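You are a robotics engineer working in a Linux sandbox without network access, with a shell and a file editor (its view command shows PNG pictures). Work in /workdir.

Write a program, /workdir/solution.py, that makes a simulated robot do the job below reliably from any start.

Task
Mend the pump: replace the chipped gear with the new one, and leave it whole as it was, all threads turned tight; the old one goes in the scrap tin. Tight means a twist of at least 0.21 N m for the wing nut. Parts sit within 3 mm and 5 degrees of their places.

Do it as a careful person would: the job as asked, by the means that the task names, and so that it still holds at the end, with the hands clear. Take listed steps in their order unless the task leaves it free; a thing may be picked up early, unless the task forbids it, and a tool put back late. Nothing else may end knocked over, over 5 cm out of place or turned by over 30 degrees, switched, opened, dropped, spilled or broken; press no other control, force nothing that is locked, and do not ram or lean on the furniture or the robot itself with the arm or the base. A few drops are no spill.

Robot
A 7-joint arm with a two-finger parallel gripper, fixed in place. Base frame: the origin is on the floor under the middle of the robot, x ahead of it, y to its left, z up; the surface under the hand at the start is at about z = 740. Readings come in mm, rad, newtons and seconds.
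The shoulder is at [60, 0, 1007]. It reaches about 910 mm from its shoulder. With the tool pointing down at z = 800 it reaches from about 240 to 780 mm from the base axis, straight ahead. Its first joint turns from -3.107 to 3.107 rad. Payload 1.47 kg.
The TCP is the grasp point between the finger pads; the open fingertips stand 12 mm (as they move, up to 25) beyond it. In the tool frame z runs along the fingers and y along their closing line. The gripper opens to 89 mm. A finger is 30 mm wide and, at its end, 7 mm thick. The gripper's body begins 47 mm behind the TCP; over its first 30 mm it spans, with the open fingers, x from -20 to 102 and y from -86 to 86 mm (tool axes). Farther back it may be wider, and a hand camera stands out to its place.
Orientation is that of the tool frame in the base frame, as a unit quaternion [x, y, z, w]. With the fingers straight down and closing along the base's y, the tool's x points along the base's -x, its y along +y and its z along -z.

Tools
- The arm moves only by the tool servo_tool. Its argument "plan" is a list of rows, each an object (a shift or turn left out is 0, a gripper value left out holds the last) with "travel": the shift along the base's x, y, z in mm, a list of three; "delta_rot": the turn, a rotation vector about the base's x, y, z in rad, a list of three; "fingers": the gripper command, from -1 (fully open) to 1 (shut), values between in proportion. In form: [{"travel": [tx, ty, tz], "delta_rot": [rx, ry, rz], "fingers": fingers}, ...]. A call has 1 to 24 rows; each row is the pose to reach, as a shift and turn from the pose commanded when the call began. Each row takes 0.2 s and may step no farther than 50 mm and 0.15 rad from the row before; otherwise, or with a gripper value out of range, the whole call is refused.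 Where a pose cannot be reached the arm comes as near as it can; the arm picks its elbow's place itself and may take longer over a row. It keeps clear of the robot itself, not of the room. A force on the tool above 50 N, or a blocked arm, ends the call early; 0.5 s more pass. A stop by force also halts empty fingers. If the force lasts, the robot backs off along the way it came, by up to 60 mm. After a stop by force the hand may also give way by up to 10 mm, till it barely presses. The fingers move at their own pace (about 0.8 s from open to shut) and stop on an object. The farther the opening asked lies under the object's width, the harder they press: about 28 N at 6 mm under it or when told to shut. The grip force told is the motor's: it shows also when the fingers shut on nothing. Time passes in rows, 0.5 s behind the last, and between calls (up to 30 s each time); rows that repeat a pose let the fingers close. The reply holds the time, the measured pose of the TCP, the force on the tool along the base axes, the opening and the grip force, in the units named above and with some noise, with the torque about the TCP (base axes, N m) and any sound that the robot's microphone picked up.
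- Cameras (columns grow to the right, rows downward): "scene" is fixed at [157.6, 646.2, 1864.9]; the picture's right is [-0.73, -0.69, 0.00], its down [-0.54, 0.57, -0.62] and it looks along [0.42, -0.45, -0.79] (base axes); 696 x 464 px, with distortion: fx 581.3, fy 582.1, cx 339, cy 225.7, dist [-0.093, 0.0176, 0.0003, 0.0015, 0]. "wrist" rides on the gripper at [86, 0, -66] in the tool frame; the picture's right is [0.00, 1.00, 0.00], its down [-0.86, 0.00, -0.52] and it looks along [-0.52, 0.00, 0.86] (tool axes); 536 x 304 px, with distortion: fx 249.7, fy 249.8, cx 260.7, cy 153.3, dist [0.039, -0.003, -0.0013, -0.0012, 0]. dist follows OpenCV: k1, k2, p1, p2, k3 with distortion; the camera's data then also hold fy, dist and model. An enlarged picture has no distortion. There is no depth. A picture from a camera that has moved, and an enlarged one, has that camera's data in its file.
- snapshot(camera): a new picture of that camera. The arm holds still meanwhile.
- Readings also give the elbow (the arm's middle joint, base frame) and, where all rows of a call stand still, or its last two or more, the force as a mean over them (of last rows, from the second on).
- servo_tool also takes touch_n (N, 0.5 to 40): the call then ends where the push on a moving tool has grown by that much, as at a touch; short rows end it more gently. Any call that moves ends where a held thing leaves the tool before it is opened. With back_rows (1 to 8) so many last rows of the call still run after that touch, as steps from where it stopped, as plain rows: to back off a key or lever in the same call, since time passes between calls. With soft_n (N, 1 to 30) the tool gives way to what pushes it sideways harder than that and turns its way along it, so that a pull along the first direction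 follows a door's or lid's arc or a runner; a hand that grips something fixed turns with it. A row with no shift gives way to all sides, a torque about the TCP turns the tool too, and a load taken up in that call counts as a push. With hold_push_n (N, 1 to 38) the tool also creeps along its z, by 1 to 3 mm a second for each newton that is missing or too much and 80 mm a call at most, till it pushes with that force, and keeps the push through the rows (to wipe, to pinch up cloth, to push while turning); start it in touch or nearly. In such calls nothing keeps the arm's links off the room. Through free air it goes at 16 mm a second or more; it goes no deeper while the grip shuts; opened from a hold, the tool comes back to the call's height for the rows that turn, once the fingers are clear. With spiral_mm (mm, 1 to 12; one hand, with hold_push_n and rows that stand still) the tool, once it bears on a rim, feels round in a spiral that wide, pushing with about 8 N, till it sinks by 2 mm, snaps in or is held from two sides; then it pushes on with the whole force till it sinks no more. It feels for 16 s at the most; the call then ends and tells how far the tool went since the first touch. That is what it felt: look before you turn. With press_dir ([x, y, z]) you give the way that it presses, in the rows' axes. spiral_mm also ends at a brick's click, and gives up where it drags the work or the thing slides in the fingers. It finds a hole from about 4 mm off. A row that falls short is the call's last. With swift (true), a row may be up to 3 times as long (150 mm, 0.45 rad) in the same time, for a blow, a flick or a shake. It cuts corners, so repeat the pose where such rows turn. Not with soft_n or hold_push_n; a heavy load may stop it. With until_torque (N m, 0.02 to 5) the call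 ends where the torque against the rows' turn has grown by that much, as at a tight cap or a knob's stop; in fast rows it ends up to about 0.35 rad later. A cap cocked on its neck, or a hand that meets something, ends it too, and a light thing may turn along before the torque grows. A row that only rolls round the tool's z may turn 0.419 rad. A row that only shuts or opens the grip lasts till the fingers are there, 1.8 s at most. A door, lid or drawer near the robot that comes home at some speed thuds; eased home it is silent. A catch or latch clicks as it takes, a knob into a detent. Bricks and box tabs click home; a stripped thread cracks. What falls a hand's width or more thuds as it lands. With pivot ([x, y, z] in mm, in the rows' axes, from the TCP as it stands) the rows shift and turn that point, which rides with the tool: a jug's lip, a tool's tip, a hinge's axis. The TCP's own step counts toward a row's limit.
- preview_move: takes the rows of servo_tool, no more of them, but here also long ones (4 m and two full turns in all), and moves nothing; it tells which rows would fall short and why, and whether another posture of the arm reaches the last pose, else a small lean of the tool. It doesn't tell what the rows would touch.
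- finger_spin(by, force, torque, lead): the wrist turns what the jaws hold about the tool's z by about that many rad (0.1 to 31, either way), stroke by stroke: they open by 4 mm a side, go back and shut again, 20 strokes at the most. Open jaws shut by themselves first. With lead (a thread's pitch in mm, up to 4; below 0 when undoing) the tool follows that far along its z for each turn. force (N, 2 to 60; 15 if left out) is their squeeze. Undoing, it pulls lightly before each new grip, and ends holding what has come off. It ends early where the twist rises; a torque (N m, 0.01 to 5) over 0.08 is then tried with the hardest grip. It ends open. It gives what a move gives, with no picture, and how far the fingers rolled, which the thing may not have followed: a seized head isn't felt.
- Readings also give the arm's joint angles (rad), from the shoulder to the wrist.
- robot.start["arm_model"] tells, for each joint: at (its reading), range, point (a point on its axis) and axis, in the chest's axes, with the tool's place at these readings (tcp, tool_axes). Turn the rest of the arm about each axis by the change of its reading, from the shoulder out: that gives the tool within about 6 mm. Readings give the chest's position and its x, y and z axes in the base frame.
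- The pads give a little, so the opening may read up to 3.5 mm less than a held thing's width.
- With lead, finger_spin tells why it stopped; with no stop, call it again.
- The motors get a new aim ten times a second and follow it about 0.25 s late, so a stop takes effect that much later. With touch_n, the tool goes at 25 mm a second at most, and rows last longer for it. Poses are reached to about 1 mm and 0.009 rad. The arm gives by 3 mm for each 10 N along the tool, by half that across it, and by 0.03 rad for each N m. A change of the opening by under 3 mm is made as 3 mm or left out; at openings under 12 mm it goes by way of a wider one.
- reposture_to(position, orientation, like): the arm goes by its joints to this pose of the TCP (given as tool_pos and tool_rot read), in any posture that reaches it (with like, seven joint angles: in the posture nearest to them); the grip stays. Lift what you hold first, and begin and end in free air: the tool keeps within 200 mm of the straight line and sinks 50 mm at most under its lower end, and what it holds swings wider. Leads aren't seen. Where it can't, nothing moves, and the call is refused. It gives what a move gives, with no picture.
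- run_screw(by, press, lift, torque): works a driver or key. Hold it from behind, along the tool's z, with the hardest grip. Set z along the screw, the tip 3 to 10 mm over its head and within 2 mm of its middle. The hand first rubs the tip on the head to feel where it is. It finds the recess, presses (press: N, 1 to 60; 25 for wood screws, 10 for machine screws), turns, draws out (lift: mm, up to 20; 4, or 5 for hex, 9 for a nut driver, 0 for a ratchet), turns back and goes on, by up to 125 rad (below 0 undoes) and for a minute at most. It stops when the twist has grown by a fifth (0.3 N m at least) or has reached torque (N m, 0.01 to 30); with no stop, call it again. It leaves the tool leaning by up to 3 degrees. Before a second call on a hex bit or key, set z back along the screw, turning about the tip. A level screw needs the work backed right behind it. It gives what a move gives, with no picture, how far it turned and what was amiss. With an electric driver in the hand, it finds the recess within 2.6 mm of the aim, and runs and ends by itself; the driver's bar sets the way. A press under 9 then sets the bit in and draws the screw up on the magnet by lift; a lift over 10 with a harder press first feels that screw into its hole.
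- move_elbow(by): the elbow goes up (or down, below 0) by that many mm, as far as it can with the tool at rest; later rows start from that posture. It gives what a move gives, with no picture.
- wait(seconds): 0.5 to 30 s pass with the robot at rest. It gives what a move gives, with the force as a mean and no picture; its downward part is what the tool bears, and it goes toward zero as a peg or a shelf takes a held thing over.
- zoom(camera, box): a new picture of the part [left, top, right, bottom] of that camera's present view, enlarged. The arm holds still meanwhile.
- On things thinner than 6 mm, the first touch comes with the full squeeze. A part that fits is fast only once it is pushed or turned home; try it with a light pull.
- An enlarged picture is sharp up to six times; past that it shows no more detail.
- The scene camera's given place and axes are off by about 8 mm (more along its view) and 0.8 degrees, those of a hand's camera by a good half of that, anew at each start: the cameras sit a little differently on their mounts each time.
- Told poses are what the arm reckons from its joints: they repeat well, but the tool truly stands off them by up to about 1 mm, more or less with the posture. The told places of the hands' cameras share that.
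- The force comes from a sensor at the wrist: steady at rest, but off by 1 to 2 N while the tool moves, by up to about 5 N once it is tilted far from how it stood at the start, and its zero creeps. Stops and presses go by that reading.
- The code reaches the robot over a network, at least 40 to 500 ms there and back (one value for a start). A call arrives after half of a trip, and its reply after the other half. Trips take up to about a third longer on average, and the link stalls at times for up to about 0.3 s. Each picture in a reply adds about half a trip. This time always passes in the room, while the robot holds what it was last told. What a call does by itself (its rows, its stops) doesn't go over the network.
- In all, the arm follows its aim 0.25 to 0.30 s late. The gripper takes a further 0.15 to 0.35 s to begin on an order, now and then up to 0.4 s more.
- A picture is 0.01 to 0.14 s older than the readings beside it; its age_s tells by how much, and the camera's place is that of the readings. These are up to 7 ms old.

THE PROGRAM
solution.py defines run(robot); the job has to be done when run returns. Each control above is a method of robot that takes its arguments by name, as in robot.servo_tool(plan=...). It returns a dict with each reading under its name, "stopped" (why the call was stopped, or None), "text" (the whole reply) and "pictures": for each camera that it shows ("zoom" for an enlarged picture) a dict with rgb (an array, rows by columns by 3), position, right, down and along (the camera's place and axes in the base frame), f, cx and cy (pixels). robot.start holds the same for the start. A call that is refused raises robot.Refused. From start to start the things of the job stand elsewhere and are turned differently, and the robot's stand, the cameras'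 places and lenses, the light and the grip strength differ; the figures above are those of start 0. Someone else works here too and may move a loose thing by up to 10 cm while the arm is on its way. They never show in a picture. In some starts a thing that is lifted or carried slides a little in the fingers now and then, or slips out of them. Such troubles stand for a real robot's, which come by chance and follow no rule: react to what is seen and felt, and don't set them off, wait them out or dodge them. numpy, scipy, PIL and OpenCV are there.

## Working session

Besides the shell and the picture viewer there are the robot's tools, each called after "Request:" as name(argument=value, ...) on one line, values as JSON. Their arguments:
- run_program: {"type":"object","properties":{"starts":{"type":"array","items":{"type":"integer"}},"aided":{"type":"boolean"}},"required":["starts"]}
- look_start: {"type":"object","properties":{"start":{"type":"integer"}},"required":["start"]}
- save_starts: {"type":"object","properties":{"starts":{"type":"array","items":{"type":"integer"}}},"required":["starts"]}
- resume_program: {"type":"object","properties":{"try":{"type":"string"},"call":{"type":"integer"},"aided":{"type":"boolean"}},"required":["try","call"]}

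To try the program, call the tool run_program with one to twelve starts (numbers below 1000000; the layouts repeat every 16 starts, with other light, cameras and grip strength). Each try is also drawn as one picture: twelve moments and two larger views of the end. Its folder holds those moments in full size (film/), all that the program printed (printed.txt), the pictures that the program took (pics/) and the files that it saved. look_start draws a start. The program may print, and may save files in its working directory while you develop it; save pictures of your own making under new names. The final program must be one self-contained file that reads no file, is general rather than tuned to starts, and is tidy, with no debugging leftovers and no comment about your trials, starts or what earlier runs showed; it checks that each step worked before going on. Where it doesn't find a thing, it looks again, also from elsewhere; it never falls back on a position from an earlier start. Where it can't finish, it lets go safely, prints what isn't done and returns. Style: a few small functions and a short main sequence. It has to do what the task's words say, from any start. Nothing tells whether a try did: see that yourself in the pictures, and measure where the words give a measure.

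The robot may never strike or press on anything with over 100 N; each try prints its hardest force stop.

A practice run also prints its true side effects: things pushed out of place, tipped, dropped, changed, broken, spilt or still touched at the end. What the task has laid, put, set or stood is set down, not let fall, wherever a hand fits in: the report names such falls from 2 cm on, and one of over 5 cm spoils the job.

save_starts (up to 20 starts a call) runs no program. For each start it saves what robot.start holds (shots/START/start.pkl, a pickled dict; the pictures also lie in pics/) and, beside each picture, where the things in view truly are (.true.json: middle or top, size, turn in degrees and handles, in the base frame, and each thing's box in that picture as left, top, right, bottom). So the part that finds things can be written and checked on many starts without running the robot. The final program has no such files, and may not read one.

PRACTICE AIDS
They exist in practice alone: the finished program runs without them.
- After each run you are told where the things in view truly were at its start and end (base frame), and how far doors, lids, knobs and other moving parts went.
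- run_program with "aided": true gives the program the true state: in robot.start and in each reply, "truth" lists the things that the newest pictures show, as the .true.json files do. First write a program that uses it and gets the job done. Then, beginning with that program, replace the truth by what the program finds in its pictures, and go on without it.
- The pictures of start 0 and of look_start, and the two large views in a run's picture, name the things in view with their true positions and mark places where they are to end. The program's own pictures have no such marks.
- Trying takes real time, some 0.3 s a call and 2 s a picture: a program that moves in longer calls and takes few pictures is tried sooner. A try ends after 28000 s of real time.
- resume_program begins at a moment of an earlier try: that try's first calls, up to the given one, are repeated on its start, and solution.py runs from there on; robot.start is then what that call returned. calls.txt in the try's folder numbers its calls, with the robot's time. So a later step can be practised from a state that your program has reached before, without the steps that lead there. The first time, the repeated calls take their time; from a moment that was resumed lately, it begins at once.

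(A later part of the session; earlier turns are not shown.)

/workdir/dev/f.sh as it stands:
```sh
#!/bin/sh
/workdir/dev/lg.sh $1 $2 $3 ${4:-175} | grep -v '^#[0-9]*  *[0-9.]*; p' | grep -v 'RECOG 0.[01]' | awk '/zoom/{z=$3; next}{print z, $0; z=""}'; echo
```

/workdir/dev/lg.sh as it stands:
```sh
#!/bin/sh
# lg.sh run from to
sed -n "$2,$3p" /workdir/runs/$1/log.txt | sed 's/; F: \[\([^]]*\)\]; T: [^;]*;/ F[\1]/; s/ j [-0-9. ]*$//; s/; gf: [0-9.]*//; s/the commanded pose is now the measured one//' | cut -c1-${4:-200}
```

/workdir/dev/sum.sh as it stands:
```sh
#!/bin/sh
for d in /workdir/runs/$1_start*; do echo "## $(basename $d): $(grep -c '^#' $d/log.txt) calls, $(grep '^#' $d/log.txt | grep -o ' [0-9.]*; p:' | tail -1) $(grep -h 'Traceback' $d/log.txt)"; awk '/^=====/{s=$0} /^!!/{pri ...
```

Request:
run_program(starts=[72,73,74,75,76,77,78,79], aided=true)

```text
start 72: the program ran to its end; ended at 1278 s after 596 calls; force stops 0; side effects: none; picture: runs/020_start72/film.png
truly, at the start (base frame, mm): new gear middle [539.0, 5.0, 774.0], turned 38.0 degrees; pump cover middle [635.0, 280.0, 804.0], turned -90.0 degrees; belt pulley middle [635.0, 298.0, 828.0], turned -90.0 degrees; wing nut middle [635.0, 332.0, 813.0], turned -90.0 degrees; wing nut middle [635.0, 228.0, 813.0], turned -90.0 degrees; yellow shaft cap middle [635.0, 298.0, 851.0], turned -90.0 degrees; tin top [740.0, 30.0, 756.0], turned -90.0 degrees
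truly, at the end (base frame, mm): pump cover middle [634.0, 280.0, 804.0], turned -90.0 degrees; belt pulley middle [634.0, 298.0, 828.0], turned 80.0 degrees; wing nut middle [634.0, 332.0, 813.0], turned 129.0 degrees; wing nut middle [634.0, 228.0, 813.0], turned 53.0 degrees; yellow shaft cap middle [634.0, 298.0, 851.0], turned -90.0 degrees; chipped gear middle [740.0, 30.0, 778.0], turned -76.0 degrees; tin top [740.0, 30.0, 756.0], turned -90.0 degrees; pump body middle [634.0, 280.0, 784.0], turned -90.0 degrees; pump parts board middle [675.0, 280.0, 751.0], turned -90.0 degrees
Setback: the pulley slipped out of the fingers.
Setback: the wing nut doesn't go in.
Setback: the arm stopped: stopped in row 13: the held thing left the tool; the commanded pose is now the measured one.
The pump is mended.

start 73: the program ran to its end; ended at 1273 s after 694 calls; force stops 0; side effects: none; picture: runs/020_start73/film.png
truly, at the start (base frame, mm): new gear middle [511.0, -129.0, 774.0], turned -90.0 degrees; pump cover middle [585.0, 130.0, 804.0], turned -90.0 degrees; belt pulley middle [585.0, 148.0, 828.0], turned -90.0 degrees; wing nut middle [585.0, 182.0, 813.0], turned -90.0 degrees; wing nut middle [585.0, 78.0, 813.0], turned -90.0 degrees; yellow shaft cap middle [585.0, 148.0, 851.0], turned -90.0 degrees; tin top [690.0, -120.0, 756.0], turned -90.0 degrees; scrap tin middle [690.0, -120.0, 767.0], turned -90.0 degrees; pump body middle [585.0, 130.0, 784.0], turned -90.0 degrees; pump parts board middle [625.0, 130.0, 751.0], turned -90.0 degrees
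truly, at the end (base frame, mm): drive gear middle [585.0, 148.0, 809.0], turned -90.0 degrees; pump cover middle [585.0, 131.0, 804.0], turned -90.0 degrees; belt pulley middle [410.0, 164.0, 754.0], turned -90.0 degrees; wing nut middle [429.0, 44.0, 749.0], turned -90.0 degrees; wing nut middle [614.0, 226.0, 761.0], turned 97.0 degrees; yellow shaft cap middle [529.0, 294.0, 760.0], turned -90.0 degrees; chipped gear middle [690.0, -118.0, 778.0], turned -72.0 degrees; tin top [690.0, -120.0, 756.0], turned -90.0 degrees; pump body middle [585.0, 130.0, 784.0], turned -90.0 degrees; pump parts board middle [625.0, 130.0, 751.0], turned -90.0 degrees; gear pump leaflet middle [895.0, 130.0, 873.0], turned -90.0 degrees; scrap tin middle [690.0, -120.0, 767.0], turned -90.0 degrees
Setback: the wing nut slipped out of the fingers.
Setback: the wing nut isn't to be seen.
Setback: the wing nut isn't to be seen.
Setback: the wing nut has moved.
Setback: the wing nut has moved.
Setback: the wing nut has moved.
Setback: the wing nut slipped out of the fingers.
Setback: the wing nut slipped out of the fingers.
Not done: fit the wing nut, fit the wing nut, fit the pulley, fit the shaft cap.

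start 74: the program ran to its end; ended at 1092 s after 463 calls; force stops 0; side effects: none; picture: runs/020_start74/film.png
truly, at the start (base frame, mm): new gear middle [550.0, -71.0, 774.0], turned -21.0 degrees; pump cover middle [585.0, 180.0, 804.0], turned -90.0 degrees; belt pulley middle [585.0, 198.0, 828.0], turned -90.0 degrees; wing nut middle [585.0, 232.0, 813.0], turned -90.0 degrees; wing nut middle [585.0, 128.0, 813.0], turned -90.0 degrees; yellow shaft cap middle [585.0, 198.0, 851.0], turned -90.0 degrees; tin top [690.0, -70.0, 756.0], turned -90.0 degrees; pump body middle [585.0, 180.0, 784.0], turned -90.0 degrees; scrap tin middle [690.0, -70.0, 767.0], turned -90.0 degrees; pump parts board middle [625.0, 180.0, 751.0], turned -90.0 degrees
truly, at the end (base frame, mm): pump cover middle [585.0, 181.0, 804.0], turned -90.0 degrees; belt pulley middle [585.0, 199.0, 828.0], turned -89.0 degrees; wing nut middle [585.0, 233.0, 813.0], turned -128.0 degrees; wing nut middle [585.0, 129.0, 813.0], turned 57.0 degrees; yellow shaft cap middle [585.0, 199.0, 851.0], turned -89.0 degrees; chipped gear middle [691.0, -69.0, 778.0], turned -72.0 degrees; tin top [690.0, -69.0, 756.0], turned -90.0 degrees; pump body middle [585.0, 181.0, 784.0], turned -90.0 degrees; pump parts board middle [625.0, 181.0, 751.0], turned -90.0 degrees; gear pump leaflet middle [895.0, 180.0, 873.0], turned -90.0 degrees
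The pump is mended.

start 75: the program ran to its end; ended at 1100 s after 462 calls; force stops 0; side effects: none; picture: runs/020_start75/film.png
truly, at the start (base frame, mm): new gear middle [516.0, 150.0, 774.0], turned -112.0 degrees; pump cover middle [585.0, 280.0, 804.0], turned -90.0 degrees; belt pulley middle [585.0, 298.0, 828.0], turned -90.0 degrees; wing nut middle [585.0, 332.0, 813.0], turned -90.0 degrees; wing nut middle [585.0, 228.0, 813.0], turned -90.0 degrees; yellow shaft cap middle [585.0, 298.0, 851.0], turned -90.0 degrees; tin top [575.0, -1.0, 756.0], turned -1.0 degrees; pump body middle [585.0, 280.0, 784.0], turned -90.0 degrees; pump parts board middle [625.0, 280.0, 751.0], turned -90.0 degrees
truly, at the end (base frame, mm): pump cover middle [585.0, 281.0, 804.0], turned -90.0 degrees; belt pulley middle [585.0, 298.0, 828.0], turned -87.0 degrees; wing nut middle [585.0, 332.0, 813.0], turned -124.0 degrees; wing nut middle [584.0, 228.0, 813.0], turned 48.0 degrees; yellow shaft cap middle [585.0, 298.0, 851.0], turned -91.0 degrees; chipped gear middle [575.0, 0.0, 778.0], turned -72.0 degrees; tin top [575.0, -1.0, 756.0], turned -1.0 degrees; pump body middle [584.0, 280.0, 784.0], turned -90.0 degrees; pump parts board middle [625.0, 280.0, 751.0], turned -90.0 degrees; gear pump leaflet middle [898.0, 274.0, 873.0], turned -89.0 degrees
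The pump is mended.

start 76: the program ran to its end; ended at 1028 s after 475 calls; force stops 0; side effects: none; picture: runs/020_start76/film.png
truly, at the start (base frame, mm): new gear middle [590.0, 76.0, 774.0], turned -158.0 degrees; pump cover middle [635.0, 330.0, 804.0], turned -90.0 degrees; belt pulley middle [635.0, 348.0, 828.0], turned -90.0 degrees; wing nut middle [635.0, 382.0, 813.0], turned -90.0 degrees; wing nut middle [635.0, 278.0, 813.0], turned -90.0 degrees; yellow shaft cap middle [635.0, 348.0, 851.0], turned -90.0 degrees; tin top [740.0, 80.0, 756.0], turned -90.0 degrees
truly, at the end (base frame, mm): pump cover middle [635.0, 330.0, 804.0], turned -90.0 degrees; belt pulley middle [636.0, 348.0, 828.0], turned -92.0 degrees; wing nut middle [635.0, 382.0, 813.0], turned -129.0 degrees; wing nut middle [635.0, 278.0, 813.0], turned -135.0 degrees; yellow shaft cap middle [635.0, 348.0, 851.0], turned -90.0 degrees; chipped gear middle [741.0, 81.0, 778.0], turned -73.0 degrees; tin top [740.0, 80.0, 756.0], turned -90.0 degrees; pump body middle [635.0, 330.0, 784.0], turned -90.0 degrees; pump parts board middle [675.0, 330.0, 751.0], turned -90.0 degrees
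Setback: the new gear has moved.
The pump is mended.

start 77: the program ran to its end; ended at 1010 s after 480 calls; force stops 0; side effects: none; picture: runs/020_start77/film.png
truly, at the start (base frame, mm): new gear middle [658.0, -43.0, 774.0], turned -100.0 degrees; pump cover middle [735.0, 130.0, 804.0], turned -90.0 degrees; belt pulley middle [735.0, 148.0, 828.0], turned -90.0 degrees; wing nut middle [735.0, 182.0, 813.0], turned -90.0 degrees; wing nut middle [735.0, 78.0, 813.0], turned -90.0 degrees; yellow shaft cap middle [735.0, 148.0, 851.0], turned -90.0 degrees; tin top [840.0, -120.0, 756.0], turned -90.0 degrees
truly, at the end (base frame, mm): pump cover middle [733.0, 130.0, 804.0], turned -91.0 degrees; belt pulley middle [733.0, 148.0, 828.0], turned -88.0 degrees; wing nut middle [734.0, 182.0, 813.0], turned 54.0 degrees; wing nut middle [733.0, 78.0, 813.0], turned 52.0 degrees; yellow shaft cap middle [733.0, 148.0, 851.0], turned -91.0 degrees; chipped gear middle [835.0, -117.0, 777.0], turned -10.0 degrees; tin top [840.0, -120.0, 756.0], turned -90.0 degrees; pump body middle [733.0, 130.0, 784.0], turned -91.0 degrees; pump parts board middle [775.0, 130.0, 751.0], turned -90.0 degrees
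Setback: the new gear has moved.
The pump is mended.

start 78: the program ran to its end; ended at 1035 s after 458 calls; force stops 0; side effects: none; picture: runs/020_start78/film.png
truly, at the start (base frame, mm): new gear middle [452.0, -38.0, 761.0], turned 100.0 degrees; pump cover middle [585.0, 130.0, 804.0], turned -90.0 degrees; belt pulley middle [585.0, 148.0, 828.0], turned -90.0 degrees; wing nut middle [585.0, 182.0, 813.0], turned -90.0 degrees; wing nut middle [585.0, 78.0, 813.0], turned -90.0 degrees; yellow shaft cap middle [585.0, 148.0, 851.0], turned -90.0 degrees; tin top [690.0, -120.0, 756.0], turned -90.0 degrees; pump body middle [585.0, 130.0, 784.0], turned -90.0 degrees; pump parts board middle [625.0, 130.0, 751.0], turned -90.0 degrees
truly, at the end (base frame, mm): pump cover middle [583.0, 130.0, 804.0], turned -90.0 degrees; belt pulley middle [584.0, 147.0, 828.0], turned -89.0 degrees; wing nut middle [584.0, 182.0, 813.0], turned -127.0 degrees; wing nut middle [583.0, 78.0, 813.0], turned 48.0 degrees; yellow shaft cap middle [584.0, 147.0, 851.0], turned -89.0 degrees; chipped gear middle [690.0, -120.0, 778.0], turned -73.0 degrees; tin top [690.0, -120.0, 756.0], turned -90.0 degrees; pump body middle [584.0, 130.0, 784.0], turned -91.0 degrees; pump parts board middle [625.0, 130.0, 751.0], turned -90.0 degrees; gear pump leaflet middle [895.0, 130.0, 873.0], turned -90.0 degrees
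The pump is mended.

start 79: the program ran to its end; ended at 1050 s after 480 calls; force stops 0; side effects: none; picture: runs/020_start79/film.png
truly, at the start (base frame, mm): new gear middle [531.0, 35.0, 773.0], turned -4.0 degrees; pump cover middle [585.0, 280.0, 804.0], turned -90.0 degrees; belt pulley middle [585.0, 298.0, 828.0], turned -90.0 degrees; wing nut middle [585.0, 332.0, 813.0], turned -90.0 degrees; wing nut middle [585.0, 228.0, 813.0], turned -90.0 degrees; yellow shaft cap middle [585.0, 298.0, 851.0], turned -90.0 degrees; tin top [690.0, 30.0, 756.0], turned -90.0 degrees; pump body middle [585.0, 280.0, 784.0], turned -90.0 degrees; scrap tin middle [690.0, 30.0, 767.0], turned -90.0 degrees; pump parts board middle [625.0, 280.0, 751.0], turned -90.0 degrees
truly, at the end (base frame, mm): pump cover middle [585.0, 280.0, 804.0], turned -90.0 degrees; belt pulley middle [585.0, 298.0, 828.0], turned -87.0 degrees; wing nut middle [585.0, 332.0, 813.0], turned 57.0 degrees; wing nut middle [585.0, 228.0, 813.0], turned 57.0 degrees; yellow shaft cap middle [585.0, 298.0, 851.0], turned -91.0 degrees; chipped gear middle [690.0, 30.0, 778.0], turned -72.0 degrees; tin top [690.0, 30.0, 756.0], turned -90.0 degrees; pump body middle [585.0, 280.0, 784.0], turned -90.0 degrees; pump parts board middle [625.0, 280.0, 751.0], turned -90.0 degrees; gear pump leaflet middle [895.0, 280.0, 873.0], turned -90.0 degrees
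Setback: the cover has moved.
The pump is mended.
```

```bash
cd /workdir; dev/sum.sh 020
```

```text
## 020_start72: 596 calls,  1278.0; p: 
104 take_off pulley !! Setback: the pulley slipped out of the fingers.
510 put_on wing nut !! Setback: the wing nut doesn't go in.
561 put_on wing nut !! Setback: the arm stopped: stopped in row 13: the held thing left the tool; the commanded pose is now the measured one.
762 free_hand !! The pump is mended.
 [take_off shaft cap: pop ] [take_off pulley: ] [put_on shaft cap: ]
## 020_start73: 694 calls,  1272.9; p: 
407 put_on wing nut !! Setback: the wing nut slipped out of the fingers.
626 put_on wing nut !! Setback: the wing nut isn't to be seen.
837 put_on wing nut !! Setback: the wing nut isn't to be seen.
889 put_on wing nut !! Setback: the wing nut has moved.
905 put_on wing nut !! Setback: the wing nut has moved.
1006 put_on wing nut !! Setback: the wing nut has moved.
1030 put_on wing nut !! Setback: the wing nut slipped out of the fingers.
1109 put_on wing nut !! Setback: the wing nut slipped out of the fingers.
1113 free_hand !! Not done: fit the wing nut, fit the wing nut, fit the pulley, fit the shaft cap.
 [take_off shaft cap: pop ] [put_on wing nut: ] [put_on wing nut: ]
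## 020_start74: 463 calls,  1092.2; p: 
609 free_hand !! The pump is mended.
 [take_off shaft cap: pop ] [put_on shaft cap: snap ]
## 020_start75: 462 calls,  1099.7; p: 
607 free_hand !! The pump is mended.
 [take_off shaft cap: pop ] [put_on shaft cap: ]
## 020_start76: 475 calls,  1027.7; p: 
314 put_on new gear !! Setback: the new gear has moved.
616 free_hand !! The pump is mended.
 [take_off shaft cap: pop ] [put_on shaft cap: ]
## 020_start77: 480 calls,  1009.6; p: 
326 put_on new gear !! Setback: the new gear has moved.
628 free_hand !! The pump is mended.
 [take_off shaft cap: pop ] [put_on shaft cap: ]
## 020_start78: 458 calls,  1034.8; p: 
589 free_hand !! The pump is mended.
 [take_off shaft cap: pop ] [put_on shaft cap: ]
## 020_start79: 480 calls,  1050.0; p: 
380 put_on cover !! Setback: the cover has moved.
639 free_hand !! The pump is mended.
 [take_off shaft cap: pop ] [put_on shaft cap: ]
```

```bash
cd /workdir; dev/lg.sh 020_start73 385 410 230; dev/f.sh 020_start73 410 1115 200 | awk '!/RECOG 0.2/' | cut -c1-190
```

```text
    REFINE1f 0.54 cover at [586.  130.5 803.6] yaw 90.0 tilt 0.0 | err [ 1.  -0.5 -0.4] yaw -90.0 tilt 0
===== put_on wing nut
#292   627.9; p: [586.7, 130.3, 907.4] F[-0.3, -0.3, 0.4] gap: 88.4 yaw -3 lean 0
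#293 zoom d073
    REFINE1f 0.53 pump at [585.9 130.  783.6] yaw 89.9 tilt 0.0 | err [ 0.9 -0.  -0.4] yaw -90.0 tilt 0
    PUMP pump at [585.9 130.  783.6] yaw 89.9 tilt 0.0 | err [ 0.9 -0.  -0.4] yaw -90.0 tilt 0 [-0.9 -1.2 -1.6] gear -18.7
#294   633.6; p: [528.2, 31.2, 909.7] F[-0.3, -0.5, 0.2] gap: 88.4 yaw 176 lean 0
#295   636.8; p: [500.4, -16.8, 911.3] F[-0.4, -0.3, 0.4] gap: 88.4 yaw -270 lean 0
#296 zoom d074
    REFINE1f 0.67 wing nut at [500.9 -16.8 760.8] yaw -89.8 tilt 0.0 | err [-0.1 -0.8 -0.2] yaw 90.0 tilt 0
#297   639.7; p: [500.8, -16.6, 857.5] F[-0.3, -0.3, 0.4] gap: 19.2 yaw -270 lean 0
#298   640.7; p: [501.8, -16.4, 822.4] F[-0.1, -0.2, 0.2] gap: 19.2 yaw -270 lean 0
#299 zoom d075
    REFINE2f 0.66 wing nut at [501.  -16.2 760.8] yaw -89.6 tilt 0.0 | err [-0.  -0.2 -0.2] yaw 90.0 tilt 0
#300   642.1; p: [501.1, -15.6, 812.0] F[-0.5, -0.2, 0.3] gap: 19.2 yaw -270 lean 0
#301  {'touch_n': 5} 644.0; p: [501.0, -15.7, 788.1] F[-0.6, -0.4, 0.4] gap: 19.2 yaw -270 lean 0
#302   645.6; p: [501.1, -15.7, 788.1] F[-0.4, -0.4, 0.4] gap: 3.1 yaw -270 lean 0
#303  {'touch_n': 12} 646.8; p: [501.3, -15.7, 796.5] F[-0.7, -0.1, 0.1] gap: 3.1 yaw -270 lean 0
#304   647.8; p: [500.9, -15.7, 821.1] F[-0.3, -0.4, 0.2] gap: 3.1 yaw -270 lean 0
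#305 zoom d076
    INHAND [ 0.2 -0.2 36.2] pitch 0.0 wing nut at [501.  -15.9 793.9] yaw -89.4 tilt 0.2 | err [-0.   0.1 -0.1] yaw 90.0 tilt 1
#306   649.5; p: [532.4, 18.6, 899.3] F[-0.6, -0.4, 0.1] gap: 0.0; stopped in row 4: the held thing left the tool;  yaw -270 lean 0
!! Setback: the wing nut slipped out of the fingers.
#307   651.5; p: [532.3, 18.4, 939.8] F[-0.6, -0.4, 0.1] gap: 16.1 yaw -270 lean 0
#308   657.1; p: [576.4, 110.1, 913.1] F[-0.5, -0.6, 0.6] gap: 16.1 yaw -90 lean 0
#309   660.1; p: [586.0, 130.0, 907.0] F[-0.5, -0.5, 0.4] gap: 88.9 yaw -51 lean 0
d077     REFINE1f 0.53 pump at [585.5 130.3 783.6] yaw 89.8 tilt 0.0 | err [ 0.5  0.3 -0.4] yaw -90.0 tilt 0
     PUMP pump at [585.5 130.3 783.6] yaw 89.8 tilt 0.0 | err [ 0.5  0.3 -0.4] yaw -90.0 tilt 0 [-0.9 -1.2 -1.6] gear -18.7
d079     RECOG 0.37 wing nut [520.  -5. 748.] [(0.37, 49), (0.37, 48), (0.27, 79), (0.25, 7)] 0.7s wing nut at [528.8  -9.5 756.3] yaw 101.6 tilt 48.8 | err [ 0.8 -0.5 -1.7] yaw 123.0 tilt 1
d080     RECOG 0.38 wing nut [528. -44. 748.] [(0.38, 48), (0.29, 51), (0.28, 80), (0.23, 8)] 0.9s wing nut at [529.   -9.6 756. ] yaw 101.9 tilt 48.6 | err [ 1.  -0.6 -2. ] yaw 123.0 tilt 1
d095     REFINE1 0.16 wing nut at [527.8  -7.5 755.4] yaw 98.5 tilt 48.8 | err [-0.2  1.5 -2.6] yaw 123.0 tilt 119
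d096     REFINE1 0.19 wing nut at [527.6  -6.8 753.6] yaw 93.9 tilt 49.2 | err [-0.4  2.2 -4.4] yaw 123.0 tilt 119
d107     RECOG 0.30 wing nut [586. 148. 842.] [(0.3, 89), (0.19, 51), (0.18, 177), (0.18, 43)] 0.8s wing nut at [579.5 155.2 846.4] yaw -38.3 tilt 89.3 | err [ 51.5 164.2  88.4] yaw 123.0 ti
d114     REFINE1 0.07 wing nut at [578.6 153.4 845. ] yaw -37.7 tilt 89.7 | err [ 50.6 162.4  87. ] yaw 123.0 tilt 119
     REFINE1 0.08 wing nut at [575.5 146.2 847.1] yaw 9.3 tilt 81.8 | err [ 47.5 155.2  89.1] yaw 123.0 tilt 119
d115     REFINE1 0.23 wing nut at [527.8 -10.1 756.6] yaw 106.3 tilt 95.2 | err [-0.2 -1.1 -1.4] yaw 123.0 tilt 119
     REFINE1 0.13 wing nut at [531.9  -7.4 756.9] yaw 129.8 tilt 82.1 | err [ 3.9  1.6 -1.1] yaw 123.0 tilt 119
d117     RECOG 0.39 wing nut [523.  -7. 748.] [(0.39, 46), (0.34, 49), (0.23, 80), (0.2, 86)] 0.5s wing nut at [528.3  -9.6 755.8] yaw 144.4 tilt 46.7 | err [ 0.3 -0.6 -2.2] yaw 123.0 tilt 1
d118     RECOG 0.42 wing nut [540. -22. 748.] [(0.42, 46), (0.23, 89), (0.21, 79), (0.13, 88)] 0.5s wing nut at [528.2  -9.9 756.4] yaw 144.6 tilt 46.8 | err [ 0.2 -0.9 -1.6] yaw 123.0 tilt 
d119     RECOG 0.30 wing nut [585.  78. 804.] [(0.3, 50), (0.22, 91), (0.22, 49), (0.21, 172)] 0.8s wing nut at [618.1 102.  815.1] yaw -98.6 tilt 50.2 | err [ 90.1 111.   57.1] yaw 123.0 ti
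d123     RECOG 0.31 wing nut [585. 100. 804.] [(0.31, 50), (0.26, 46), (0.21, 88), (0.2, 46)] 0.9s wing nut at [618.4 102.7 814.4] yaw -98.9 tilt 50.9 | err [ 90.4 111.7  56.4] yaw 123.0 til
d129     RECOG 0.32 wing nut [586. 170. 762.] [(0.32, 94), (0.18, 46), (0.15, 89), (0.15, 44)] 0.7s wing nut at [551.3 138.7 767.8] yaw -67.9 tilt 94.2 | err [ 23.3 147.7   9.8] yaw 123.0 ti
d133     REFINE1 0.15 wing nut at [530.6 -10.2 754.5] yaw 147.0 tilt 50.3 | err [ 2.6 -1.2 -3.5] yaw 123.0 tilt 119
d134     REFINE1 0.13 wing nut at [530.3 -10.2 755.4] yaw 144.6 tilt 43.8 | err [ 2.3 -1.2 -2.6] yaw 123.0 tilt 119
d141     RECOG 0.30 wing nut [527. -44. 748.] [(0.3, 6), (0.23, 0), (0.16, 172), (0.16, 88)] 0.9s wing nut at [527.4  -9.5 759.5] yaw 119.5 tilt 6.5 | err [-0.6 -0.5  1.5] yaw 123.0 tilt 119
d142     RECOG 0.30 wing nut [533. -20. 748.] [(0.3, 6), (0.22, 0), (0.19, 4), (0.15, 46)] 0.8s wing nut at [526.8  -9.8 760.5] yaw 119.4 tilt 6.5 | err [-1.2 -0.8  2.5] yaw 123.0 tilt 119
d152     REFINE1 0.29 wing nut at [523.9 -12.5 768.2] yaw 134.2 tilt 0.0 | err [-4.1 -3.5 10.2] yaw 123.0 tilt 119
     REFINE1 0.13 wing nut at [524.9 -12.5 775. ] yaw -77.8 tilt 176.9 | err [-3.1 -3.5 17. ] yaw 123.0 tilt 119
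d153     REFINE1 0.29 wing nut at [524.1 -12.1 767. ] yaw 134.2 tilt 0.0 | err [-3.9 -3.1  9. ] yaw 123.0 tilt 119
     REFINE1 0.12 wing nut at [525.4 -12.1 772.9] yaw 41.1 tilt 176.5 | err [-2.6 -3.1 14.9] yaw 123.0 tilt 119
d170 !! Setback: the wing nut isn't to be seen.
d171     REFINE1f 0.52 pump at [585.6 129.9 783.6] yaw 90.1 tilt 0.0 | err [ 0.6 -0.1 -0.4] yaw -90.0 tilt 0
     PUMP pump at [585.6 129.9 783.6] yaw 90.1 tilt 0.0 | err [ 0.6 -0.1 -0.4] yaw -90.0 tilt 0 [-0.9 -1.2 -1.6] gear -18.7
d173     RECOG 0.39 wing nut [520.  -5. 748.] [(0.39, 48), (0.39, 48), (0.25, 88), (0.2, 47)] 0.7s wing nut at [529.   -9.5 756.1] yaw 101.6 tilt 48.7 | err [ 1.  -0.5 -1.9] yaw 123.0 tilt 1
d174     RECOG 0.39 wing nut [529. -44. 748.] [(0.39, 48), (0.38, 47), (0.26, 81), (0.23, 7)] 0.8s wing nut at [528.8  -9.4 756.7] yaw 101.5 tilt 48.7 | err [ 0.8 -0.4 -1.3] yaw 123.0 tilt 1
d189     REFINE1 0.14 wing nut at [528.   -9.2 755.9] yaw 96.4 tilt 49.2 | err [ 0.  -0.2 -2.1] yaw 123.0 tilt 119
d190     REFINE1 0.15 wing nut at [528.1  -9.4 756.5] yaw 96.1 tilt 48.1 | err [ 0.1 -0.4 -1.5] yaw 123.0 tilt 119
     RECOG 0.30 wing nut [529.  -9. 746.] [(0.3, 90), (0.24, 88), (0.19, 172), (0.19, 45)] 0.5s wing nut at [528.7  -7.8 756.3] yaw 132.8 tilt 90.8 | err [ 0.7  1.2 -1.7] yaw 123.0 tilt 119
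d202     RECOG 0.31 wing nut [586. 148. 842.] [(0.31, 89), (0.28, 177), (0.18, 43), (0.17, 49)] 0.7s wing nut at [579.4 155.4 846.6] yaw -39.0 tilt 90.0 | err [ 51.4 164.4  88.6] yaw 123.0 t
d208     REFINE1 0.05 wing nut at [579.3 155.2 846.1] yaw -41.5 tilt 89.9 | err [ 51.3 164.2  88.1] yaw 123.0 tilt 119
     REFINE1 0.05 wing nut at [578.1 150.8 846. ] yaw -6.1 tilt 90.5 | err [ 50.1 159.8  88. ] yaw 123.0 tilt 119
d209     REFINE1 0.29 wing nut at [528.5 -10.3 755.7] yaw 110.2 tilt 93.4 | err [ 0.5 -1.3 -2.3] yaw 123.0 tilt 119
     RECOG 0.30 wing nut [529. -10. 748.] [(0.3, 90), (0.24, 89), (0.19, 173), (0.19, 45)] 0.6s wing nut at [528.8  -7.9 756.3] yaw 133.0 tilt 90.7 | err [ 0.8  1.1 -1.7] yaw 123.0 tilt 119
     REFINE1 0.10 wing nut at [536.3  -5.9 759.2] yaw 128.2 tilt 85.5 | err [8.3 3.1 1.2] yaw 123.0 tilt 119
d211     RECOG 0.39 wing nut [523.  -8. 748.] [(0.39, 46), (0.35, 49), (0.22, 87), (0.18, 79)] 0.4s wing nut at [528.4  -9.2 755.7] yaw 144.2 tilt 46.5 | err [ 0.4 -0.2 -2.3] yaw 123.0 tilt 
d212     RECOG 0.41 wing nut [540. -22. 748.] [(0.41, 46), (0.41, 46), (0.26, 89), (0.25, 84)] 0.5s wing nut at [528.4  -9.6 756.5] yaw 144.5 tilt 46.7 | err [ 0.4 -0.6 -1.5] yaw 123.0 tilt 
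d213     RECOG 0.30 wing nut [586.  78. 804.] [(0.3, 50), (0.25, 49), (0.21, 95), (0.19, 46)] 0.7s wing nut at [618.5 103.  814.5] yaw -98.8 tilt 50.8 | err [ 90.5 112.   56.5] yaw 123.0 til
d227     REFINE1 0.22 wing nut at [527.5  -9.9 755.1] yaw 148.5 tilt 46.3 | err [-0.5 -0.9 -2.9] yaw 123.0 tilt 119
     RECOG 0.30 wing nut [528. -10. 746.] [(0.3, 90), (0.23, 91), (0.22, 171), (0.18, 176)] 0.5s wing nut at [528.7  -8.1 755.6] yaw 132.5 tilt 90.4 | err [ 0.7  0.9 -2.4] yaw 123.0 tilt 119
d228     REFINE1 0.22 wing nut at [527.1  -9.2 753.8] yaw 149.0 tilt 48.9 | err [-0.9 -0.2 -4.2] yaw 123.0 tilt 119
d235     RECOG 0.30 wing nut [527. -44. 748.] [(0.3, 6), (0.22, 85), (0.22, 0), (0.17, 172)] 0.8s wing nut at [527.2  -9.6 760.5] yaw 119.0 tilt 6.6 | err [-0.8 -0.6  2.5] yaw 123.0 tilt 119
d246     REFINE1 0.21 wing nut at [526.5 -13.2 761. ] yaw 125.1 tilt 6.6 | err [-1.5 -4.2  3. ] yaw 123.0 tilt 119
     RECOG 0.30 wing nut [527. -10. 751.] [(0.3, 90), (0.27, 87), (0.2, 172), (0.11, 46)] 0.6s wing nut at [529.2  -8.4 757.3] yaw 132.5 tilt 90.2 | err [ 1.2  0.6 -0.7] yaw 123.0 tilt 119
     REFINE1 0.17 wing nut at [528.1 -14.1 767.6] yaw 17.8 tilt 174.4 | err [ 0.1 -5.1  9.6] yaw 123.0 tilt 119
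d263 !! Setback: the wing nut isn't to be seen.
d264     REFINE1f 0.51 pump at [585.5 130.2 783.6] yaw 89.8 tilt 0.0 | err [ 0.5  0.2 -0.4] yaw -90.0 tilt 0
     PUMP pump at [585.5 130.2 783.6] yaw 89.8 tilt 0.0 | err [ 0.5  0.2 -0.4] yaw -90.0 tilt 0 [-0.9 -1.2 -1.6] gear -18.7
d266     RECOG 0.38 wing nut [520.  -4. 748.] [(0.38, 49), (0.35, 46), (0.26, 81), (0.23, 7)] 0.7s wing nut at [529.2  -9.3 755.9] yaw 101.3 tilt 49.2 | err [ 1.2 -0.3 -2.1] yaw 123.0 tilt 1
d267     RECOG 0.37 wing nut [529. -44. 748.] [(0.37, 50), (0.36, 48), (0.29, 80), (0.21, 8)] 0.8s wing nut at [528.9  -9.1 756.8] yaw 101.0 tilt 50.4 | err [ 0.9 -0.1 -1.2] yaw 123.0 tilt 1
d282     REFINE1 0.14 wing nut at [528.4 -11.  753.3] yaw 99.9 tilt 55.4 | err [ 0.4 -2.  -4.7] yaw 123.0 tilt 119
     RECOG 0.33 wing nut [529.  -9. 745.] [(0.33, 90), (0.33, 89), (0.3, 90), (0.21, 52)] 0.6s wing nut at [528.5 -11.5 751.8] yaw 108.0 tilt 89.9 | err [ 0.5 -2.5 -6.2] yaw 123.0 tilt 119
     REFINE1 0.09 wing nut at [535.3  -5.7 752.2] yaw 150.3 tilt 89.7 | err [ 7.3  3.3 -5.8] yaw 123.0 tilt 119
d283     REFINE2 0.25 wing nut at [528.8  -9.8 756.8] yaw 107.2 tilt 91.8 | err [ 0.8 -0.8 -1.2] yaw 123.0 tilt 119
     REFINE1 0.13 wing nut at [533.5  -4.4 756.5] yaw 150.5 tilt 86.4 | err [ 5.5  4.6 -1.5] yaw 123.0 tilt 119
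 !! Setback: the wing nut has moved.
d284     REFINE1f 0.53 pump at [585.8 129.9 783.6] yaw 89.9 tilt 0.0 | err [ 0.8 -0.1 -0.4] yaw -90.0 tilt 0
     PUMP pump at [585.8 129.9 783.6] yaw 89.9 tilt 0.0 | err [ 0.8 -0.1 -0.4] yaw -90.0 tilt 0 [-0.9 -1.2 -1.6] gear -18.7
d285     REFINE1 0.19 wing nut at [527.9 -11.5 751.5] yaw 98.2 tilt 87.6 | err [-0.1 -2.5 -6.5] yaw 123.0 tilt 119
     RECOG 0.38 wing nut [529. -12. 745.] [(0.38, 47), (0.36, 49), (0.27, 89), (0.27, 89)] 0.5s wing nut at [528.1  -8.9 756.2] yaw 146.2 tilt 47.1 | err [ 0.1  0.1 -1.8] yaw 123.0 tilt 119
d286     REFINE2 0.13 wing nut at [528.3  -8.9 755.9] yaw 144.5 tilt 46.7 | err [ 0.3  0.1 -2.1] yaw 123.0 tilt 119
 !! Setback: the wing nut has moved.
d287     REFINE1f 0.55 pump at [585.7 130.2 783.6] yaw 89.8 tilt 0.0 | err [ 0.7  0.2 -0.4] yaw -90.0 tilt 0
     PUMP pump at [585.7 130.2 783.6] yaw 89.8 tilt 0.0 | err [ 0.7  0.2 -0.4] yaw -90.0 tilt 0 [-0.9 -1.2 -1.6] gear -18.7
d288     REFINE1 0.13 wing nut at [529.2  -9.8 758.7] yaw 145.8 tilt 44.9 | err [ 1.2 -0.8  0.7] yaw 123.0 tilt 119
d290     RECOG 0.38 wing nut [519.  -4. 748.] [(0.38, 44), (0.38, 44), (0.22, 6), (0.21, 7)] 0.7s wing nut at [528.6  -9.  757.4] yaw 104.1 tilt 44.9 | err [ 0.6 -0.  -0.6] yaw 123.0 tilt 11
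d291     RECOG 0.38 wing nut [530. -45. 748.] [(0.38, 45), (0.36, 42), (0.29, 77), (0.23, 6)] 0.8s wing nut at [528.6  -9.1 757.4] yaw 104.2 tilt 45.1 | err [ 0.6 -0.1 -0.6] yaw 123.0 tilt 1
d306     REFINE1 0.18 wing nut at [526.7  -6.9 758.5] yaw 104.7 tilt 38.5 | err [-1.3  2.1  0.5] yaw 123.0 tilt 119
d307     REFINE1 0.18 wing nut at [526.3  -7.3 759.5] yaw 102.6 tilt 38.0 | err [-1.7  1.7  1.5] yaw 123.0 tilt 119
d325     REFINE1 0.34 wing nut at [528.9  -9.  759. ] yaw 103.1 tilt 102.7 | err [ 0.9 -0.   1. ] yaw 123.0 tilt 119
d326     REFINE2 0.52 wing nut at [528.5  -9.5 757.9] yaw 122.2 tilt 118.7 | err [ 0.5 -0.5 -0.1] yaw 123.0 tilt 119
     RECOG 0.35 wing nut [529.  -9. 751.] [(0.35, 173), (0.32, 173), (0.27, 97), (0.27, 87)] 0.5s wing nut at [532.1  -7.2 761.9] yaw 129.8 tilt 173.9 | err [4.1 1.8 3.9] yaw 123.0 tilt 119
 !! Setback: the wing nut has moved.
d327     REFINE1f 0.52 pump at [585.9 130.  783.6] yaw 90.1 tilt 0.0 | err [ 0.9  0.  -0.4] yaw -90.0 tilt 0
     PUMP pump at [585.9 130.  783.6] yaw 90.1 tilt 0.0 | err [ 0.9  0.  -0.4] yaw -90.0 tilt 0 [-0.9 -1.2 -1.6] gear -18.7
d328     REFINE1 0.52 wing nut at [528.2  -9.2 756.2] yaw 124.9 tilt 118.3 | err [ 0.2 -0.2 -1.8] yaw 123.0 tilt 119
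d329     REFINE2 0.50 wing nut at [528.7  -9.6 758.1] yaw 124.4 tilt 118.6 | err [ 0.7 -0.6  0.1] yaw 123.0 tilt 119
 #635  {'touch_n': 5} 1161.6; p: [536.2, -4.2, 777.9] F[-0.8, 0.0, 0.2] gap: 44.5 yaw -147 lean 0
 #637  {'touch_n': 12} 1164.3; p: [536.3, -4.2, 785.8] F[-1.1, 0.1, 0.2] gap: 29.9 yaw -147 lean 0
d330     INHAND [-18.2   0.1  15.8] pitch 117.7 wing nut at [527.9  -9.8 790.4] yaw 123.4 tilt 117.8 | err [-0.1 -0.8 -0.6] yaw 123.0 tilt 117
     SPOT [530. 384. 748.] 0.0s
 !! Setback: the wing nut slipped out of the fingers.
d331     REFINE1f 0.50 pump at [585.9 130.5 783.6] yaw 89.8 tilt 0.0 | err [ 0.9  0.5 -0.4] yaw -90.0 tilt 0
     PUMP pump at [585.9 130.5 783.6] yaw 89.8 tilt 0.0 | err [ 0.9  0.5 -0.4] yaw -90.0 tilt 0 [-0.9 -1.2 -1.6] gear -18.7
d333     RECOG 0.62 wing nut [488. 144. 748.] [(0.62, 179), (0.62, 179), (0.62, 179), (0.21, 44)] 0.6s wing nut at [485.8 140.8 761.2] yaw 62.0 tilt 179.2 | err [-0.2 -0.2  0.2] yaw 82.0 til
d334     REFINE1 0.56 wing nut at [486.5 140.8 760.8] yaw -154.8 tilt 178.5 | err [ 0.5 -0.2 -0.2] yaw 82.0 tilt 180
     RECOG 0.57 wing nut [486. 141. 752.] [(0.57, 178), (0.42, 178), (0.39, 48), (0.39, 0)] 0.6s wing nut at [486.5 140.9 761. ] yaw -170.6 tilt 178.4 | err [ 0.5 -0.1  0. ] yaw 82.0 tilt 18
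     REFINE1 0.19 wing nut at [486.5 140.1 750.3] yaw 82.7 tilt 0.0 | err [  0.5  -0.9 -10.7] yaw 82.0 tilt 180
d335     REFINE2 0.59 wing nut at [486.1 141.3 761.5] yaw 168.1 tilt 178.5 | err [0.1 0.3 0.5] yaw 82.0 tilt 180
     RECOG 0.70 wing nut [486. 141. 751.] [(0.7, 178), (0.44, 179), (0.43, 177), (0.28, 178)] 0.9s wing nut at [485.6 137.9 760.1] yaw -7.9 tilt 178.1 | err [-0.4 -3.1 -0.9] yaw 82.0 tilt 18
     REFINE1 0.13 wing nut at [485.7 137.  754.3] yaw 83.1 tilt 0.0 | err [-0.3 -4.  -6.7] yaw 82.0 tilt 180
 #653  {'touch_n': 5} 1195.0; p: [487.1, 152.5, 781.2] F[-1.1, 0.3, 0.0] gap: 29.6 yaw -97 lean 29
 #655  {'touch_n': 12} 1197.8; p: [487.2, 152.6, 788.4] F[-1.1, 0.1, -0.6] gap: 13.5 yaw -97 lean 29
d336     INHAND [-6.7  0.7 16.6] pitch 151.5 wing nut at [485.7 137.9 793.2] yaw 73.9 tilt 179.0 | err [ 0.7 -3.1  0.2] yaw 82.0 tilt 180
     SPOT [630. 294. 748.] 0.0s
 #661  {'touch_n': 3} 1211.2; p: [618.7, 313.5, 777.9] F[-1.0, 0.1, 0.0] gap: 13.5; stopped in row 6: touch; online yaw -239 lean 71
d337     REFINE1 0.03 wing nut at [630.1 293.6 767.2] yaw 120.2 tilt 81.1 | err [ 19.1 -21.4   4.2] yaw 60.0 tilt 46
     RECOG 0.64 wing nut [629. 294. 754.] [(0.64, 44), (0.64, 44), (0.39, 169), (0.33, 177)] 0.5s wing nut at [612.1 315.1 763.5] yaw -112.3 tilt 44.9 | err [1.1 0.1 0.5] yaw 60.0 tilt 46
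d338     REFINE1 0.58 wing nut at [612.  315.  762.9] yaw 67.6 tilt 45.4 | err [ 1.   0.  -0.1] yaw 60.0 tilt 46
     RECOG 0.58 wing nut [612. 315. 752.] [(0.58, 45), (0.58, 45), (0.57, 45), (0.35, 175)] 0.5s wing nut at [612.  315.  762.9] yaw -112.4 tilt 45.5 | err [ 1.   0.  -0.1] yaw 60.0 tilt 46
d339     REFINE2 0.57 wing nut at [611.8 314.7 762.5] yaw 67.5 tilt 45.6 | err [ 0.8 -0.3 -0.5] yaw 60.0 tilt 46
     RECOG 0.60 wing nut [612. 315. 752.] [(0.6, 43), (0.6, 42), (0.33, 174), (0.32, 178)] 0.7s wing nut at [611.7 314.5 761.9] yaw -112.7 tilt 43.0 | err [ 0.7 -0.5 -1.1] yaw 60.0 tilt 46
 #672  {'touch_n': 5} 1233.3; p: [611.7, 317.9, 777.1] F[-1.4, 0.3, 0.1] gap: 29.9 yaw -90 lean 0
 #674  {'touch_n': 12} 1236.0; p: [611.7, 318.1, 785.3] F[-1.0, 0.3, -0.3] gap: 12.7 yaw -90 lean 0
d340     INHAND [-9.   0.5 20.3] pitch 43.5 wing nut at [611.3 315.7 796.2] yaw 71.7 tilt 43.6 | err [0.3 0.7 1.2] yaw 64.0 tilt 46
     SPOT [630. 294. 748.] 0.0s
 #679  {'touch_n': 3} 1245.0; p: [632.9, 288.3, 781.6] F[-1.2, 0.6, 1.0] gap: 12.7; stopped in row 7: touch; online yaw -61 lean 38
d341     REFINE1 0.59 wing nut at [629.5 291.  759.4] yaw 99.9 tilt 0.0 | err [ 0.5 -1.  -1.6] yaw 100.0 tilt 0
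     RECOG 0.59 wing nut [629. 293. 759.] [(0.59, 0), (0.59, 0), (0.23, 175), (0.18, 47)] 0.9s wing nut at [629.5 291.1 759.9] yaw 99.9 tilt 0.0 | err [ 0.5 -0.9 -1.1] yaw 100.0 tilt 0
     REFINE1 0.20 wing nut at [629.6 291.1 769.3] yaw 159.9 tilt 178.1 | err [ 0.6 -0.9  8.3] yaw 100.0 tilt 0
d342     REFINE2 0.58 wing nut at [629.5 291.6 761.6] yaw 99.8 tilt 0.0 | err [ 0.5 -0.4  0.6] yaw 100.0 tilt 0
     RECOG 0.70 wing nut [629. 291. 750.] [(0.7, 0), (0.7, 0), (0.51, 178), (0.47, 177)] 0.9s wing nut at [629.6 290.8 760.4] yaw 99.9 tilt 0.0 | err [ 0.6 -1.2 -0.6] yaw 100.0 tilt 0
     REFINE1 0.24 wing nut at [629.7 290.4 767.7] yaw -38.9 tilt 176.5 | err [ 0.7 -1.6  6.7] yaw 100.0 tilt 0
 #687  {'touch_n': 5} 1263.5; p: [628.8, 290.6, 788.2] F[-0.9, 0.4, -0.1] gap: 19.2 yaw -80 lean 0
 #689  {'touch_n': 12} 1266.2; p: [629.3, 291.0, 796.8] F[-0.9, 0.4, -0.4] gap: 3.1 yaw -80 lean 0
d343     INHAND [ 0.1  0.3 36.8] pitch 0.0 wing nut at [629.6 291.3 793.3] yaw 100.6 tilt 0.2 | err [ 0.6 -0.7 -0.7] yaw 100.0 tilt 1
 !! Setback: the wing nut slipped out of the fingers.
 ===== free_hand
 !! Not done: fit the wing nut, fit the wing nut, fit the pulley, fit the shaft cap.
```

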